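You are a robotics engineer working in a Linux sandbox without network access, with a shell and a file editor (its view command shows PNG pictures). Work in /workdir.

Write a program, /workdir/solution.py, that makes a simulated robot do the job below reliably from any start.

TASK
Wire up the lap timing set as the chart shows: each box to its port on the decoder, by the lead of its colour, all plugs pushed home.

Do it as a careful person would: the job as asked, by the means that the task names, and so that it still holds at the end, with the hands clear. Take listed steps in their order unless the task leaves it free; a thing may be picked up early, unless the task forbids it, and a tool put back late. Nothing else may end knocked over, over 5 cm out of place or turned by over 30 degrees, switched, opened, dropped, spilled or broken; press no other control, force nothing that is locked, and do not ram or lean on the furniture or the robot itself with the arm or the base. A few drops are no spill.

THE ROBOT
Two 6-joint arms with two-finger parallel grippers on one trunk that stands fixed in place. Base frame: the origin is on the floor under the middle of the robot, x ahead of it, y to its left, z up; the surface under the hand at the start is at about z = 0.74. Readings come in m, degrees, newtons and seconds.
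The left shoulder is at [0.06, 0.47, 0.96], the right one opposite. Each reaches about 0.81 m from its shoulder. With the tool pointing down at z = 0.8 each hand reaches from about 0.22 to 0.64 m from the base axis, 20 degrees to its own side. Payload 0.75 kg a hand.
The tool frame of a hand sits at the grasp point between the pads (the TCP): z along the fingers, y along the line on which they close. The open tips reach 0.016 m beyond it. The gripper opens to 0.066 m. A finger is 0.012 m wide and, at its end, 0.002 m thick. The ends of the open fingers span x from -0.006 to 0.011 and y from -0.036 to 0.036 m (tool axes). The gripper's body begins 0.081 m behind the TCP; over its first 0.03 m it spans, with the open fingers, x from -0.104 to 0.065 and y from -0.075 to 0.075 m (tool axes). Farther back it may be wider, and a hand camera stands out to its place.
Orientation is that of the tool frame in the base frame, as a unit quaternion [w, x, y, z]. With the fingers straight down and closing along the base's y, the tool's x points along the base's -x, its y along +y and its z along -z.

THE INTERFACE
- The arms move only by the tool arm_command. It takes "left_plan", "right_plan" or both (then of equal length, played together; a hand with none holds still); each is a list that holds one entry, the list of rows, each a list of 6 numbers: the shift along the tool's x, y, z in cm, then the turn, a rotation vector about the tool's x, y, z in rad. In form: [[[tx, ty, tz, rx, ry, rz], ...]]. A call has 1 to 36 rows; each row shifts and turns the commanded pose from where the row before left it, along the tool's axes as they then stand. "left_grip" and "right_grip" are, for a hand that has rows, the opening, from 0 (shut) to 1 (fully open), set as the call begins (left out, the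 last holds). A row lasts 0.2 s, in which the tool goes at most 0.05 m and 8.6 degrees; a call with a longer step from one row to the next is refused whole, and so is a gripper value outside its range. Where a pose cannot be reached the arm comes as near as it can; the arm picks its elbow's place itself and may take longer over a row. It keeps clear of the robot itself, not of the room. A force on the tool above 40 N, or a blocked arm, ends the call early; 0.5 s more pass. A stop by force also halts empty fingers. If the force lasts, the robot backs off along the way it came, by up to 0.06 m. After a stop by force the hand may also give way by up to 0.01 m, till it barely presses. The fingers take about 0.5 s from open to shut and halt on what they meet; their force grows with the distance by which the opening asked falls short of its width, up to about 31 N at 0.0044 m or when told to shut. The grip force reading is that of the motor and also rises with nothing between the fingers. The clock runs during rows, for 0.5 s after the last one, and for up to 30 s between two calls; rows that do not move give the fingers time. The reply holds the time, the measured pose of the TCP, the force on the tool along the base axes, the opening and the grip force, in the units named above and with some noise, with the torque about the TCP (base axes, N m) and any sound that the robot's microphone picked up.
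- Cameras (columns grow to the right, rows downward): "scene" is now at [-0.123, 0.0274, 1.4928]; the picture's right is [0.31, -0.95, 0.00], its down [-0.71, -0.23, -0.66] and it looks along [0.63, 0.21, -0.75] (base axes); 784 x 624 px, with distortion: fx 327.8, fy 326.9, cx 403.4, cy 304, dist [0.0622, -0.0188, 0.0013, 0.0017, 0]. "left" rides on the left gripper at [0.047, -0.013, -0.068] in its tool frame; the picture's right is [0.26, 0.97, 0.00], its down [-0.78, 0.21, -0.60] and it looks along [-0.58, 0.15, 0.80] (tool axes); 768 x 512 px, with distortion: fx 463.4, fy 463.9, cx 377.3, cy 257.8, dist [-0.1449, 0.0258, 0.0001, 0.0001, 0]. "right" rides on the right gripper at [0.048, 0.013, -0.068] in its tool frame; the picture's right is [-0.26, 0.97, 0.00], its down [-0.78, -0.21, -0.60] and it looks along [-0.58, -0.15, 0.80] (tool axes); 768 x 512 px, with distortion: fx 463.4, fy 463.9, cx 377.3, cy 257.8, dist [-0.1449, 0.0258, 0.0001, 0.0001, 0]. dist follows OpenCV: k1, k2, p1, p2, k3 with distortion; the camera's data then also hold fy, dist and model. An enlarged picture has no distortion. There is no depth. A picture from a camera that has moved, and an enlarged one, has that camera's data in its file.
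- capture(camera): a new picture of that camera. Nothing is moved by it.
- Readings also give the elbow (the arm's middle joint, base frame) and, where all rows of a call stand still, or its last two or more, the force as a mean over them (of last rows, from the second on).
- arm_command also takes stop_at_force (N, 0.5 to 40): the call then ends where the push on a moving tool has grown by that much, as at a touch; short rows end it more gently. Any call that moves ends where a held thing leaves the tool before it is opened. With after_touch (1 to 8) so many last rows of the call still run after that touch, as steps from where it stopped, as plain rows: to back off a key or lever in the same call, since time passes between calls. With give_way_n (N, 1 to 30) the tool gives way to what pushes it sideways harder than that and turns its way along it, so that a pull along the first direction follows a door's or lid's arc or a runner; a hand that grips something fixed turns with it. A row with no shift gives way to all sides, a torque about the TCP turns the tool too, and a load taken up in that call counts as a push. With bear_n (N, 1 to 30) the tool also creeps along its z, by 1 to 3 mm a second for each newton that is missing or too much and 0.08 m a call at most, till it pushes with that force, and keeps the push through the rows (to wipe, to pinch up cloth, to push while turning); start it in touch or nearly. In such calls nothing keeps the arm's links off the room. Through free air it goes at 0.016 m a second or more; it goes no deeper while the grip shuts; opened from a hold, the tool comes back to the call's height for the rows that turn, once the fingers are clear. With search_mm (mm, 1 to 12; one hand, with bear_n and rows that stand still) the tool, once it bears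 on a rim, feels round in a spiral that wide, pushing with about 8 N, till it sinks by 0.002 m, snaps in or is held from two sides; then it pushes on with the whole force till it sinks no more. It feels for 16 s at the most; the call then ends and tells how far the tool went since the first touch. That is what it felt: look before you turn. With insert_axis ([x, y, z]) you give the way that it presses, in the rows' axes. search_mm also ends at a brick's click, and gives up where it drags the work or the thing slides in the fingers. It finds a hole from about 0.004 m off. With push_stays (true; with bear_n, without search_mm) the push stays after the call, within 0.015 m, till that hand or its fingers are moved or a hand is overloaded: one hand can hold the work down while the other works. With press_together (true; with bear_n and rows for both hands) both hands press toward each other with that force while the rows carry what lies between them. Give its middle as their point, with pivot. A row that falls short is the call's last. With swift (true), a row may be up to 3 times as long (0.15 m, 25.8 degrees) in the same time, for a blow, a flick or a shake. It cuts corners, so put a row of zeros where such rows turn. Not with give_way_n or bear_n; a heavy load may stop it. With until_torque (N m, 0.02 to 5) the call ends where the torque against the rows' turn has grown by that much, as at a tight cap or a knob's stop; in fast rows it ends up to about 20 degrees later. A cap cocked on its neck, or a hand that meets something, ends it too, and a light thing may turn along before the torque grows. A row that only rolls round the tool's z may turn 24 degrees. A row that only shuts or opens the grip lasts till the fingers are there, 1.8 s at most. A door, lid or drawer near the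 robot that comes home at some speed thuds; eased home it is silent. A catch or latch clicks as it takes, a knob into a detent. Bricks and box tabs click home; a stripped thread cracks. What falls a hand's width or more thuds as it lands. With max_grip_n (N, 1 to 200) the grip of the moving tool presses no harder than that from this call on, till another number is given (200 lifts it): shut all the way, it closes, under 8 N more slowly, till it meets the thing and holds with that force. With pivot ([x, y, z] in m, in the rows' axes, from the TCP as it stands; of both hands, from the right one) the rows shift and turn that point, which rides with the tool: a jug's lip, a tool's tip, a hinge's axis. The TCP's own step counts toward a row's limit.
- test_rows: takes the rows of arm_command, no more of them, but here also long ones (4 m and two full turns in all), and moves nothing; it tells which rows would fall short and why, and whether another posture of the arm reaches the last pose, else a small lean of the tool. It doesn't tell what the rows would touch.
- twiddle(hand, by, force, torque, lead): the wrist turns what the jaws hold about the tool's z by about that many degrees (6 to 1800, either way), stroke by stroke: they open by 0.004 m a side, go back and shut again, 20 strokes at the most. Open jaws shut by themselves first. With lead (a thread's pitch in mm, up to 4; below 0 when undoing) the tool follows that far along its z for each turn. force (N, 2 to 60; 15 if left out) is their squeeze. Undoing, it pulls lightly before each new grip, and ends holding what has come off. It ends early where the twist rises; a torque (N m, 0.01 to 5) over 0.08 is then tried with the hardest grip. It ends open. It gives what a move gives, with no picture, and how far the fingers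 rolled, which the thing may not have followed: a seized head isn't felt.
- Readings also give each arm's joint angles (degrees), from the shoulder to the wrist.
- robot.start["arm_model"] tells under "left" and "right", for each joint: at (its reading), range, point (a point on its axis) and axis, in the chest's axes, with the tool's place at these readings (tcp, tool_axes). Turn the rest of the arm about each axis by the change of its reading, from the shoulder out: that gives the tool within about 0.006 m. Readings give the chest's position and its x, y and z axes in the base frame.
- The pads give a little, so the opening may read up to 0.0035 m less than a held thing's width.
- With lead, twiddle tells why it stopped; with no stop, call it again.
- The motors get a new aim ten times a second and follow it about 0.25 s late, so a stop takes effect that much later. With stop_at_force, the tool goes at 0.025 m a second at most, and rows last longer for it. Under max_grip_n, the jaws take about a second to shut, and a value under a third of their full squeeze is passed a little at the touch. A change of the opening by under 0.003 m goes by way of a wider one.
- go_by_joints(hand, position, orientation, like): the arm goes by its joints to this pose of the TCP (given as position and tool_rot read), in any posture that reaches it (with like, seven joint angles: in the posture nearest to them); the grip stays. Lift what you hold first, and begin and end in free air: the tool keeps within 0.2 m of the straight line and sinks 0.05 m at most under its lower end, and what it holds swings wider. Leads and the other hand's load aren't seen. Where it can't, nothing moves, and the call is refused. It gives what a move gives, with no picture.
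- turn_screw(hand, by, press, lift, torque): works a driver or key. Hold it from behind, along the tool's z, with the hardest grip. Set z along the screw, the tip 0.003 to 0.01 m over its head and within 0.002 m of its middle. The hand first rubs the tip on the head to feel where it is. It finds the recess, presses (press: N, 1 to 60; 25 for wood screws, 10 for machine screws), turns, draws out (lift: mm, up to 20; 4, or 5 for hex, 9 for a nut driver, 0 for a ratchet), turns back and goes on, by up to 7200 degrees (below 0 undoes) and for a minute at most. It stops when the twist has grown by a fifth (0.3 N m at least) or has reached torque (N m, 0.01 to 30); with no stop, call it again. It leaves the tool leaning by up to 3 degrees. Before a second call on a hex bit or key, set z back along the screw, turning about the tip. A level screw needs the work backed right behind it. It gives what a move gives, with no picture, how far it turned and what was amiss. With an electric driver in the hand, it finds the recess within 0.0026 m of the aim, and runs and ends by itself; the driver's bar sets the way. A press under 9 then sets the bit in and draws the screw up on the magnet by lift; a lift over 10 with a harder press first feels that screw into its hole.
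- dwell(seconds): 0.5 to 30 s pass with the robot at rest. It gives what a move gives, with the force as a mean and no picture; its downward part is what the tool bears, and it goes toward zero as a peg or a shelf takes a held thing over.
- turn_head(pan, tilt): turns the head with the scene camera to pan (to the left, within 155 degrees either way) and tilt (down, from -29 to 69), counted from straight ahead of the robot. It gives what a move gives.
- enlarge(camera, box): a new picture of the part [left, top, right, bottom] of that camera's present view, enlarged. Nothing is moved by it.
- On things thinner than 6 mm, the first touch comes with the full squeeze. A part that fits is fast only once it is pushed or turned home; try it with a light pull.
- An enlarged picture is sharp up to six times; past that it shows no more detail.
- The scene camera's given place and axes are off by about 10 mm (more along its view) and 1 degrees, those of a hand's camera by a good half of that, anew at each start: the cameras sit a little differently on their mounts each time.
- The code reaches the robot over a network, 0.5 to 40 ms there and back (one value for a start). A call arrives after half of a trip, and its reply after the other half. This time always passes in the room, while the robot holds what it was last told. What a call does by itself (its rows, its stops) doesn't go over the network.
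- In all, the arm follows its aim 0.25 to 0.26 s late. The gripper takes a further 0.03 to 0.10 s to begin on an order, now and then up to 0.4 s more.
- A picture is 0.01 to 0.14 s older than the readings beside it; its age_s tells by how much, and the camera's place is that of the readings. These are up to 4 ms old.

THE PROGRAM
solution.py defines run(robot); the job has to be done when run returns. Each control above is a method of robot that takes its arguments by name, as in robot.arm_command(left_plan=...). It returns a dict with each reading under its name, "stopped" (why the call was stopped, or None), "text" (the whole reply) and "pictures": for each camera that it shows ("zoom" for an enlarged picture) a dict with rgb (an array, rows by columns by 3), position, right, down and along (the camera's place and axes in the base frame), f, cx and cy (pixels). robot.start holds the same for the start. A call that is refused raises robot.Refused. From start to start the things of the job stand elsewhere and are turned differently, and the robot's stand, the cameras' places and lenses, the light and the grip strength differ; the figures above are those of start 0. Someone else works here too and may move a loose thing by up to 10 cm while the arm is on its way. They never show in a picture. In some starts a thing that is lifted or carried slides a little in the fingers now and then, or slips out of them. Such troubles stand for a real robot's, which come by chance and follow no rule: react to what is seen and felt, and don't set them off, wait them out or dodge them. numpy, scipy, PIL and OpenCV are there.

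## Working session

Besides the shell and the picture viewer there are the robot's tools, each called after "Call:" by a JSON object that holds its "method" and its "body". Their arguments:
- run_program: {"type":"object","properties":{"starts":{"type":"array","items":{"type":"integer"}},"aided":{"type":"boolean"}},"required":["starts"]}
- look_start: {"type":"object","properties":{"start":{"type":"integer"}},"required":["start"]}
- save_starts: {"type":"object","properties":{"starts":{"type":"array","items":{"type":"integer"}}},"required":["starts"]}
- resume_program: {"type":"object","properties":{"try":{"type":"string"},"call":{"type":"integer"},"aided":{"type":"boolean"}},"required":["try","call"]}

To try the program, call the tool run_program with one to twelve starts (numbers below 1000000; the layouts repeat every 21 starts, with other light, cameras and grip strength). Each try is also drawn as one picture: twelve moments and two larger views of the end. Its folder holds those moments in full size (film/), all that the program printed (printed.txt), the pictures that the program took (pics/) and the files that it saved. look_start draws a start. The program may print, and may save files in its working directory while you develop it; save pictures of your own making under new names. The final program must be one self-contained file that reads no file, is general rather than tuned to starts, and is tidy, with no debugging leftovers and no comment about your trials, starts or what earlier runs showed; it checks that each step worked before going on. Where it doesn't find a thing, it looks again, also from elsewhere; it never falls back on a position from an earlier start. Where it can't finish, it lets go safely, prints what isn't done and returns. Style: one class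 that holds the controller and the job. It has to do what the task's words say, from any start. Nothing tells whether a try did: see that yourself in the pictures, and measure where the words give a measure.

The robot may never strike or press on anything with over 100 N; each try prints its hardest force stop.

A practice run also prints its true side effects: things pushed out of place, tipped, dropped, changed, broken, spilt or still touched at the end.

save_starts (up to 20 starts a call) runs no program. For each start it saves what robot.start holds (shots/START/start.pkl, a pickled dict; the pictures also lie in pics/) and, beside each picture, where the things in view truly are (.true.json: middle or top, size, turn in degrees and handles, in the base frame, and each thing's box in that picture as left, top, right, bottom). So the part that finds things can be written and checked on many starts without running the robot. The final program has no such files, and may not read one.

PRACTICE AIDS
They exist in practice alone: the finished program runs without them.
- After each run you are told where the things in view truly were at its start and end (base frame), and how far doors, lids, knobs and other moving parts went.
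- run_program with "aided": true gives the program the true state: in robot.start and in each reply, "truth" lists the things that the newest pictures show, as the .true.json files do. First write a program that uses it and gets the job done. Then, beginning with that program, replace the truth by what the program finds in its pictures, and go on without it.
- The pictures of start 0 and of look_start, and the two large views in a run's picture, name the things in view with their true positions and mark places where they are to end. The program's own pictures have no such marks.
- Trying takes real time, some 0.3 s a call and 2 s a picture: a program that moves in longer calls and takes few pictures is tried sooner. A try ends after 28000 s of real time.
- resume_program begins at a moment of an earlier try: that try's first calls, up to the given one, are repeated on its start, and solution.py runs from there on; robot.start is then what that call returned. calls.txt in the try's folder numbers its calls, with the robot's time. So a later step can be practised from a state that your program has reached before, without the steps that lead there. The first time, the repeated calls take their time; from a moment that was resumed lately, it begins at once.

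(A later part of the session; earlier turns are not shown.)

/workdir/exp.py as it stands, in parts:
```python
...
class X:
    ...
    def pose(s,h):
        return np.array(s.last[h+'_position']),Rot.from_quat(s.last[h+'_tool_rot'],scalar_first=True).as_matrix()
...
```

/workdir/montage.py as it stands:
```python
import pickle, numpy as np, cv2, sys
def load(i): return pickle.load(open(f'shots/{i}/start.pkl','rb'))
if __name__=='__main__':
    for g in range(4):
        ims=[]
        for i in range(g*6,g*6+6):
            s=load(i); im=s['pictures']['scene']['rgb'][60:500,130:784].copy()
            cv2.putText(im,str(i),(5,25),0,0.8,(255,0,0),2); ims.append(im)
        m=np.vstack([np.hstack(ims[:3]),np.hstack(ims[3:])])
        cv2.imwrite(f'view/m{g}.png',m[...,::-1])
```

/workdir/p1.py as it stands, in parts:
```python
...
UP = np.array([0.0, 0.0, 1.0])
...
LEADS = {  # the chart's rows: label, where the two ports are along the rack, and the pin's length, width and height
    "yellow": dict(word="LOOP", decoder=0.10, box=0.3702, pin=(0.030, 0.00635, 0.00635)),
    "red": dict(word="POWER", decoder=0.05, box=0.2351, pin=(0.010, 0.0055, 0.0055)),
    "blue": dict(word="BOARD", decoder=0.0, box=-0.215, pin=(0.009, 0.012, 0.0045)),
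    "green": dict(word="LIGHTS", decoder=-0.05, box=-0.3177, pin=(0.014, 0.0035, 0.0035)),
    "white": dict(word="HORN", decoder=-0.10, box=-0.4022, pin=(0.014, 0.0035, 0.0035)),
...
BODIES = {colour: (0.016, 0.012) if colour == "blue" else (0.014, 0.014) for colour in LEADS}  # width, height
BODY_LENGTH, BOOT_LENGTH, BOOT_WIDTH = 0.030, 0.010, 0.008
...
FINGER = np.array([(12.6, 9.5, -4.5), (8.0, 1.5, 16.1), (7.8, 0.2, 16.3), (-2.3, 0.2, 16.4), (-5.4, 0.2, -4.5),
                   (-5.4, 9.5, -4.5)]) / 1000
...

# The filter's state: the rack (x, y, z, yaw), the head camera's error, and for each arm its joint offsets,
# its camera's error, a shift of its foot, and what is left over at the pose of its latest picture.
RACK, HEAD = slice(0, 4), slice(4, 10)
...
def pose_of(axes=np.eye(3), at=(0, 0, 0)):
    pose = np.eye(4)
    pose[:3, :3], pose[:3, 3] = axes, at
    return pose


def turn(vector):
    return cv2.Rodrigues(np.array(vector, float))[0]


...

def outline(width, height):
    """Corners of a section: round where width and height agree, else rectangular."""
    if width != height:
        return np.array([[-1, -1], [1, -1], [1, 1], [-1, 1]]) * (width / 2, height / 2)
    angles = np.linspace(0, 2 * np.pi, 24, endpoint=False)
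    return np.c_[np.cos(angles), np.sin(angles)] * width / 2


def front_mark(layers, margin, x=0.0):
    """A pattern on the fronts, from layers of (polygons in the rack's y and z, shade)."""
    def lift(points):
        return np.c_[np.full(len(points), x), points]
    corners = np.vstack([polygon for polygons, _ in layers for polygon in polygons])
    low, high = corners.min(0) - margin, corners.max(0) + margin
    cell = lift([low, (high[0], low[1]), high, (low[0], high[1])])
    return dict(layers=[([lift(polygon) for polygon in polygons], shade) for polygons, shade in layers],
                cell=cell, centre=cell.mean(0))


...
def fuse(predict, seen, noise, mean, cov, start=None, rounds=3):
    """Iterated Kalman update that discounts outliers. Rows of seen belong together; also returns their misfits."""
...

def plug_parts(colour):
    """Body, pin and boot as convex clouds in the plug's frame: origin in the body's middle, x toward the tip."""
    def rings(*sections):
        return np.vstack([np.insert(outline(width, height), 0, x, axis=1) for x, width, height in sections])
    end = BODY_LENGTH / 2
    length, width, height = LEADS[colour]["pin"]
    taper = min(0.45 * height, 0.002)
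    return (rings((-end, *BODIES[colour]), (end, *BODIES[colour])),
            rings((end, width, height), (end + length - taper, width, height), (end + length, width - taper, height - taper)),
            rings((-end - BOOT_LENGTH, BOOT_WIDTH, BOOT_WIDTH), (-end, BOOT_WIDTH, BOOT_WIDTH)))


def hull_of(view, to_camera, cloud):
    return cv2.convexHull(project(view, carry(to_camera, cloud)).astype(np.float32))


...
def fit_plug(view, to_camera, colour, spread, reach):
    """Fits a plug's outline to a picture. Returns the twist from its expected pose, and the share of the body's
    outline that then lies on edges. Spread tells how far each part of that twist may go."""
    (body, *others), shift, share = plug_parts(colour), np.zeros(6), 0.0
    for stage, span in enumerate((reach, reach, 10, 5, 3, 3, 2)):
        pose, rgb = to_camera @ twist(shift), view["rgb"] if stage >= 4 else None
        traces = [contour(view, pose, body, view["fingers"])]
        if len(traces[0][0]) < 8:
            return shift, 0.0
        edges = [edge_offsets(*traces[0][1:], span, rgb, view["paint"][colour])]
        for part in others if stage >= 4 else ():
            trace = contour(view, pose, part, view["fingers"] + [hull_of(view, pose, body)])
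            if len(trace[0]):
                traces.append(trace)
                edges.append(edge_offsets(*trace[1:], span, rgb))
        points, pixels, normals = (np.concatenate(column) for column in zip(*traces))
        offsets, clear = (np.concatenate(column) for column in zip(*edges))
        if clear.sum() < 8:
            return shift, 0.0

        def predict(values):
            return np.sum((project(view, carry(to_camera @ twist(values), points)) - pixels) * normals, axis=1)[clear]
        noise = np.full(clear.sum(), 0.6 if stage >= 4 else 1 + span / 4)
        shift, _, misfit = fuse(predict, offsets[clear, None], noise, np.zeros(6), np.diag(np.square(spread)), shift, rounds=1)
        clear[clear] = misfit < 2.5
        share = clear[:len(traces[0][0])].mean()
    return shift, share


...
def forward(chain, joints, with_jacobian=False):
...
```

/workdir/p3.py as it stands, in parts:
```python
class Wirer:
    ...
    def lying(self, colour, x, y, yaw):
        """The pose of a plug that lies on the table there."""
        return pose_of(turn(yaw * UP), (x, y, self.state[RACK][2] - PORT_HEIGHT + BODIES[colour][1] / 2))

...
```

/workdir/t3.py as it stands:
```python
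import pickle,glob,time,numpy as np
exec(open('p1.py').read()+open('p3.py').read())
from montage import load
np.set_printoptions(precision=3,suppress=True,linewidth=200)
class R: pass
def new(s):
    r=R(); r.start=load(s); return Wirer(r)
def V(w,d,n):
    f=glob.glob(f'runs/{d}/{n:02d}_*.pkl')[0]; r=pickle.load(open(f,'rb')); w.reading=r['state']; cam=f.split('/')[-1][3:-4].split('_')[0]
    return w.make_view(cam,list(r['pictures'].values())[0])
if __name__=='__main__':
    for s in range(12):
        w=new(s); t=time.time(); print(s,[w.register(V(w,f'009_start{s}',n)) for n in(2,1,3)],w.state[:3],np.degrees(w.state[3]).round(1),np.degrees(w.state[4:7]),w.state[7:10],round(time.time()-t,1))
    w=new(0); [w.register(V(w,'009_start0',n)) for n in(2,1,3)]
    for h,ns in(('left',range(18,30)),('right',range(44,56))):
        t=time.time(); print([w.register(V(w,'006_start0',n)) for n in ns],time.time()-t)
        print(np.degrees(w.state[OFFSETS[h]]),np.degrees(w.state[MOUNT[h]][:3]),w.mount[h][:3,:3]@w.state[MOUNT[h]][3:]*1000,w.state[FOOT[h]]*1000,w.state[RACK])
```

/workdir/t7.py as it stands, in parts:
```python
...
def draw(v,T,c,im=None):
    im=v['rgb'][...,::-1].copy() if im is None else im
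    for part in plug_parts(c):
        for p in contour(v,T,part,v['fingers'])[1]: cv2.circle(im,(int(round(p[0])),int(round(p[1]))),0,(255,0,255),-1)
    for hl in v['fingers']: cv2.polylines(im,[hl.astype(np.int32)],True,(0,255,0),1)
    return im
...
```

View /workdir/view/a.png

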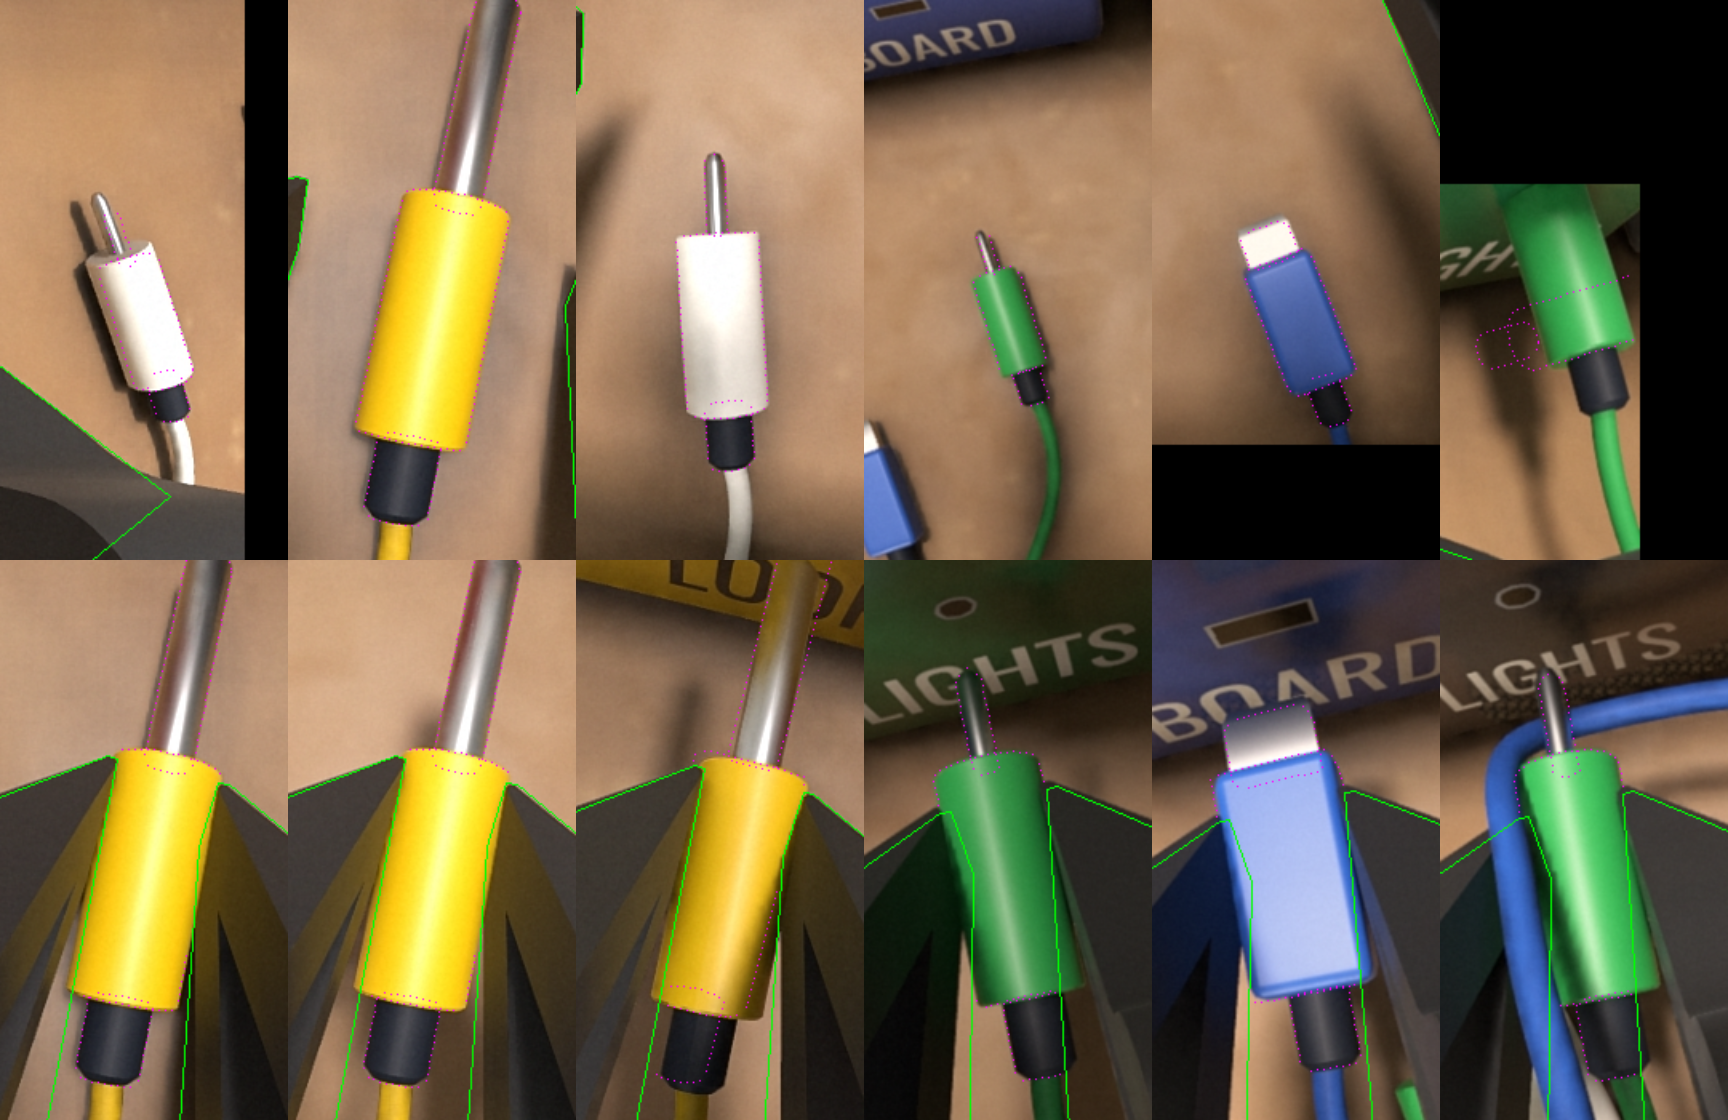

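```bash
cd /workdir
python3 - <<'EOF'
s=open('p1.py').read()
a=s.index('def outline('); b=s.index('def front_mark(')
s=s[:a]+'''def outline(width, height, bevel=0.0002):
    """Points around a section: a circle where width and height agree, else a rectangle with rounded corners."""
    radius = width / 2 if width == height else bevel
    angles = (np.arange(24) + 0.5) * np.pi / 12
    around = np.c_[np.cos(angles), np.sin(angles)]
    return around * radius + np.sign(around) * (width / 2 - radius, height / 2 - radius)


'''+s[b:]
a=s.index('def plug_parts('); b=s.index('def hull_of(')
s=s[:a]+'''def plug_parts(colour):
    """Body, pin and boot as convex clouds in the plug's frame: origin in the body's middle, x toward the tip."""
    def rod(start, end, width, height, bevel, rear, front):
        rings = ((start, rear), (start + rear, 0), (end - 2 * front, 0), (end, front))
        return np.vstack([np.insert(outline(width - 2 * less, height - 2 * less, bevel), 0, x, axis=1) for x, less in rings])
    end = BODY_LENGTH / 2
    length, *section = LEADS[colour]["pin"]
    bevel = 0.0012 if colour == "blue" else 0.0002
    return (rod(-end, end, *BODIES[colour], bevel, 0.6 * bevel, 0.4 * bevel),
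            rod(end, end + length, *section, 0.0002, 0, 0.0003 if colour == "blue" else 0.001),
            rod(-end - BOOT_LENGTH, -end, BOOT_WIDTH, BOOT_WIDTH, 0, 0.0012, 0))


'''+s[b:]
s=s.replace('''        noise = np.full(clear.sum(), 0.6 if stage >= 4 else 1 + span / 4)
        shift, _, misfit = fuse(predict, offsets[clear, None], noise, np.zeros(6), np.diag(np.square(spread)), shift, rounds=1)
''','''        noise = np.full(clear.sum(), 0.6 if stage >= 4 else 1 + span / 4)
        freedom = np.multiply(spread, 1 if stage >= 3 else (1, 0.2, 1, 1, 1, 0.3))
        shift, _, misfit = fuse(predict, offsets[clear, None], noise, np.zeros(6), np.diag(freedom ** 2), shift, rounds=1)
''')
s+='''
def solve(chain, pose, joints):
    """Joint angles for a tool pose, by Newton's method from the given ones; None where it is out of reach."""
    for _ in range(60):
        now, jacobian = forward(chain, joints, True)
        error = np.r_[cv2.Rodrigues(pose[:3, :3] @ now[:3, :3].T)[0].ravel(), pose[:3, 3] - now[:3, 3]]
        if np.abs(error).max() < 5e-5:
            return joints
        step = np.linalg.solve(jacobian.T @ jacobian + 1e-5 * np.eye(6), jacobian.T @ error)
        joints = joints + step * min(1, 0.3 / np.abs(step[:3]).max(), 0.8 / np.abs(step).max())
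    return joints if np.abs(error).max() < 2e-3 else None


def place_tcp(chain, position, joints):
    """The joint angles with the first three changed so that the TCP is at a position."""
    for _ in range(4):
        now, jacobian = forward(chain, joints, True)
        lever = jacobian[3:, :3]
        step = np.linalg.solve(lever.T @ lever + 1e-5 * np.eye(3), lever.T @ (position - now[:3, 3]))
        joints = joints + np.r_[step.clip(-0.3, 0.3), 0, 0, 0]
    return joints


def margin(chain, joints):
    """How far the nearest joint is from its limit, or the arm from being stretched out."""
    return min((joints - chain["limits"][:, 0]).min(), (chain["limits"][:, 1] - joints).min(), (joints[2] - 0.3) / 2)


def posture(chain, pose, near):
    """The joint angles for a tool pose whose wrist is wound most like near. They may pass a limit a little."""
    joints = solve(chain, pose, near)
    if joints is None:
        return None
    wrists = np.array([joints[3:], joints[3:] * (1, -1, 1) + (np.pi, 0, np.pi)])
    wrists = (wrists + np.pi) % (2 * np.pi) - np.pi
    wrists = np.vstack([wrists + 2 * np.pi * np.array([a, 0, b]) for a in (-1, 0, 1) for b in (-1, 0, 1)])
    beyond = np.abs(wrists - wrists.clip(*chain["limits"][3:].T)).sum(1)
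    change = wrists - near[3:]
    cost = 60 * beyond + np.abs(change).sum(1) + 3 * np.abs(change[:, 0] + change[:, 2])
    return np.r_[joints[:3], wrists[cost.argmin()]]


def tool_axes(yaw, tilt):
    """The fingers point down, tilted ahead, and the hand's camera rides above them."""
    return turn(yaw * UP) @ turn((0, -tilt, 0)) @ np.diag([1.0, -1.0, -1.0])


def grasp_of(colour, tilt, along=0.0):
    """The tool's pose in a lying plug's frame, with the pads this far ahead of the body's middle."""
    axes = tool_axes(0, tilt)
    tips = FINGER[2:4] @ axes.T
    return pose_of(axes, (along - tips[:, 0].mean() + 0.0035, 0, TIP_CLEARANCE - tips[:, 2].min() - BODIES[colour][1] / 2))

'''
s=s.replace('''
# The filter's state''','''TIP_CLEARANCE = 0.0015

# The filter's state''')
open('p1.py','w').write(s)
EOF
cat > t8.py <<'EOF'
from t3 import *
np.set_printoptions(precision=0,suppress=True,linewidth=220)
w=new(0); ch=w.chain['right']; near=np.radians([40,30,110,100,-25,100.])
print('ports, right arm: rows x_face; cols y; best margin tilt40 roll0 / tilt45 / tilt40 roll<=20')
ys=[-.52,-.47,-.42,-.1,-.03,0,.03,.06,.09,.12]; print(ys)
for xf in(.48,.52,.54,.56,.58):
    row=[]
    for y in ys:
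        m=[]
        for t,rolls in((40,[0]),(45,[0]),(40,[-20,-10,10,20])):
            b=-99
            for r in rolls:
                q=posture(ch,pose_of(turn((np.radians(r),0,0)),(xf-.015,y,.785))@grasp_of('green',np.radians(t)),near)
                if q is not None: b=max(b,np.degrees(margin(ch,q)))
            m.append(int(b))
        row.append('%3d/%3d/%3d'%tuple(m))
    print(xf,' '.join(row))
ys=[-.45,-.3,-.1,0,.05,.1,.15,.2]; print('picks yaw -35/0/35/70',ys)
for x in(.32,.36,.40,.44,.48):
    row=[]
    for y in ys:
        m=[]
        for yaw in(-35,0,35,70):
            q=posture(ch,w.lying('green',x,y,np.radians(yaw))@grasp_of('green',np.radians(40)),near); m.append(-99 if q is None else int(np.degrees(margin(ch,q))))
        row.append('%3d/%3d/%3d/%3d'%tuple(m))
    print(x,' '.join(row))
for h,sg in(('left',1),('right',-1)):
  for p,yaw,t in(((.36,.47,.98),20,40),((.40,.1,.92),0,65),((.40,.3,.92),0,65),((.42,.2,.88),-20,55),((.42,.2,.88),20,55)):
    print(h,p,yaw,t,np.degrees(posture(w.chain[h],pose_of(tool_axes(np.radians(yaw*sg),np.radians(t)),np.multiply(p,(1,sg,1))),near)))
EOF
python3 t8.py
```

```text
ports, right arm: rows x_face; cols y; best margin tilt40 roll0 / tilt45 / tilt40 roll<=20
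[-0.52, -0.47, -0.42, -0.1, -0.03, 0, 0.03, 0.06, 0.09, 0.12]
0.48  17/ 12/ 43  -4/ -4/ 40   8/  2/ 43  30/ 29/ 32  21/ 20/ 27  16/ 16/ 23  10/ 10/ 19   1/  2/ 14 -99/-99/  8 -99/-99/ -2
0.52  21/ 13/ 45  -4/ -4/ 44  13/  5/ 45  26/ 26/ 31  17/ 17/ 23  11/ 11/ 19   4/  5/ 15 -99/-12/  9 -99/-99/  1 -99/-99/-99
0.54  24/ 14/ 43  -4/ -4/ 43  17/  7/ 43  24/ 24/ 29  14/ 14/ 21   8/  9/ 17   0/  1/ 12 -99/-99/  6 -99/-99/ -4 -99/-99/-99
0.56  30/ 15/ 41  -4/ -4/ 42  24/  9/ 41  22/ 22/ 27  11/ 12/ 19   4/  6/ 15 -99/ -4/  9 -99/-99/  2 -99/-99/-99 -99/-99/-99
0.58  40/ 18/ 40  -4/ -4/ 40  34/ 11/ 39  20/ 20/ 24   8/  9/ 16   0/  2/ 12 -99/-99/  6 -99/-99/ -3 -99/-99/-99 -99/-99/-99
picks yaw -35/0/35/70 [-0.45, -0.3, -0.1, 0, 0.05, 0.1, 0.15, 0.2]
0.32  -5/ -7/ 18/ 34  20/  2/ -1/ 29  22/ 32/ 24/ 37   5/ 21/ 29/ 31 -99/ 13/ 23/ 26 -99/  1/ 16/ 20 -99/-99/  7/  5 -99/-99/-99/ -2
0.36   3/ -5/ 25/ 41  26/  7/  5/ 37  20/ 31/ 26/ 36   2/ 19/ 27/ 28 -99/ 10/ 21/ 23 -99/ -2/ 14/ 17 -99/-99/  4/  9 -99/-99/-99/ -5
0.4  12/ -4/ 33/ 39  32/ 13/ 12/ 40  18/ 29/ 30/ 33  -3/ 17/ 25/ 25 -99/  8/ 19/ 20 -99/-16/ 11/ 14 -99/-99/  0/  4 -99/-99/-99/-99
0.44  21/ -3/ 41/ 36  34/ 19/ 20/ 37  15/ 26/ 32/ 30 -99/ 14/ 22/ 22 -99/  3/ 16/ 16 -99/-99/  7/  9 -99/-99/-11/ -3 -99/-99/-99/-99
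0.48  31/ -1/ 39/ 32  32/ 27/ 31/ 34  11/ 23/ 28/ 26 -99/ 10/ 19/ 18 -99/ -2/ 12/ 11 -99/-99/  2/  2 -99/-99/-99/-99 -99/-99/-99/-99
left (0.36, 0.47, 0.98) 20 40 [ 14. -28. 142. 144. -37.  57.]
left (0.4, 0.1, 0.92) 0 65 [ 67.  25. 107.  95. -57. 126.]
left (0.4, 0.3, 0.92) 0 65 [ 47.   2. 145.  66. -47. 147.]
left (0.42, 0.2, 0.88) -20 55 [ 46.  13. 132.  53. -27. 146.]
left (0.42, 0.2, 0.88) 20 55 [ 58.  24. 112. 109. -58. 126.]
right (0.36, 0.47, 0.98) 20 40 [ 14. -29. 142. 144. -37.  57.]
right (0.4, 0.1, 0.92) 0 65 [ 67.  25. 107.  95. -57. 126.]
right (0.4, 0.3, 0.92) 0 65 [ 47.   2. 145.  66. -47. 147.]
right (0.42, 0.2, 0.88) -20 55 [ 46.  13. 132.  53. -27. 146.]
right (0.42, 0.2, 0.88) 20 55 [ 58.  24. 112. 109. -58. 126.]
```

```bash
cd /workdir && ls && wc -l p1.py p3.py
```

```text
__pycache__
ba1.py
ba2.py
ba3.py
ba4.py
ba6.pkl
exp.py
exp2.py
geo.py
gl.py
kin.py
km.py
km2.py
labels.pkl
lay.py
mont.py
montage.py
mosaic0.png
p1.py
p3.py
pics
pk.py
reg6.pkl
runs
shots
solution.py
start0
t1.py
t2.py
t3.py
t4.py
t5.py
t6.py
t7.py
t8.py
th_left.pkl
th_right.pkl
view
w0.pkl
  444 p1.py
  148 p3.py
  592 total
```

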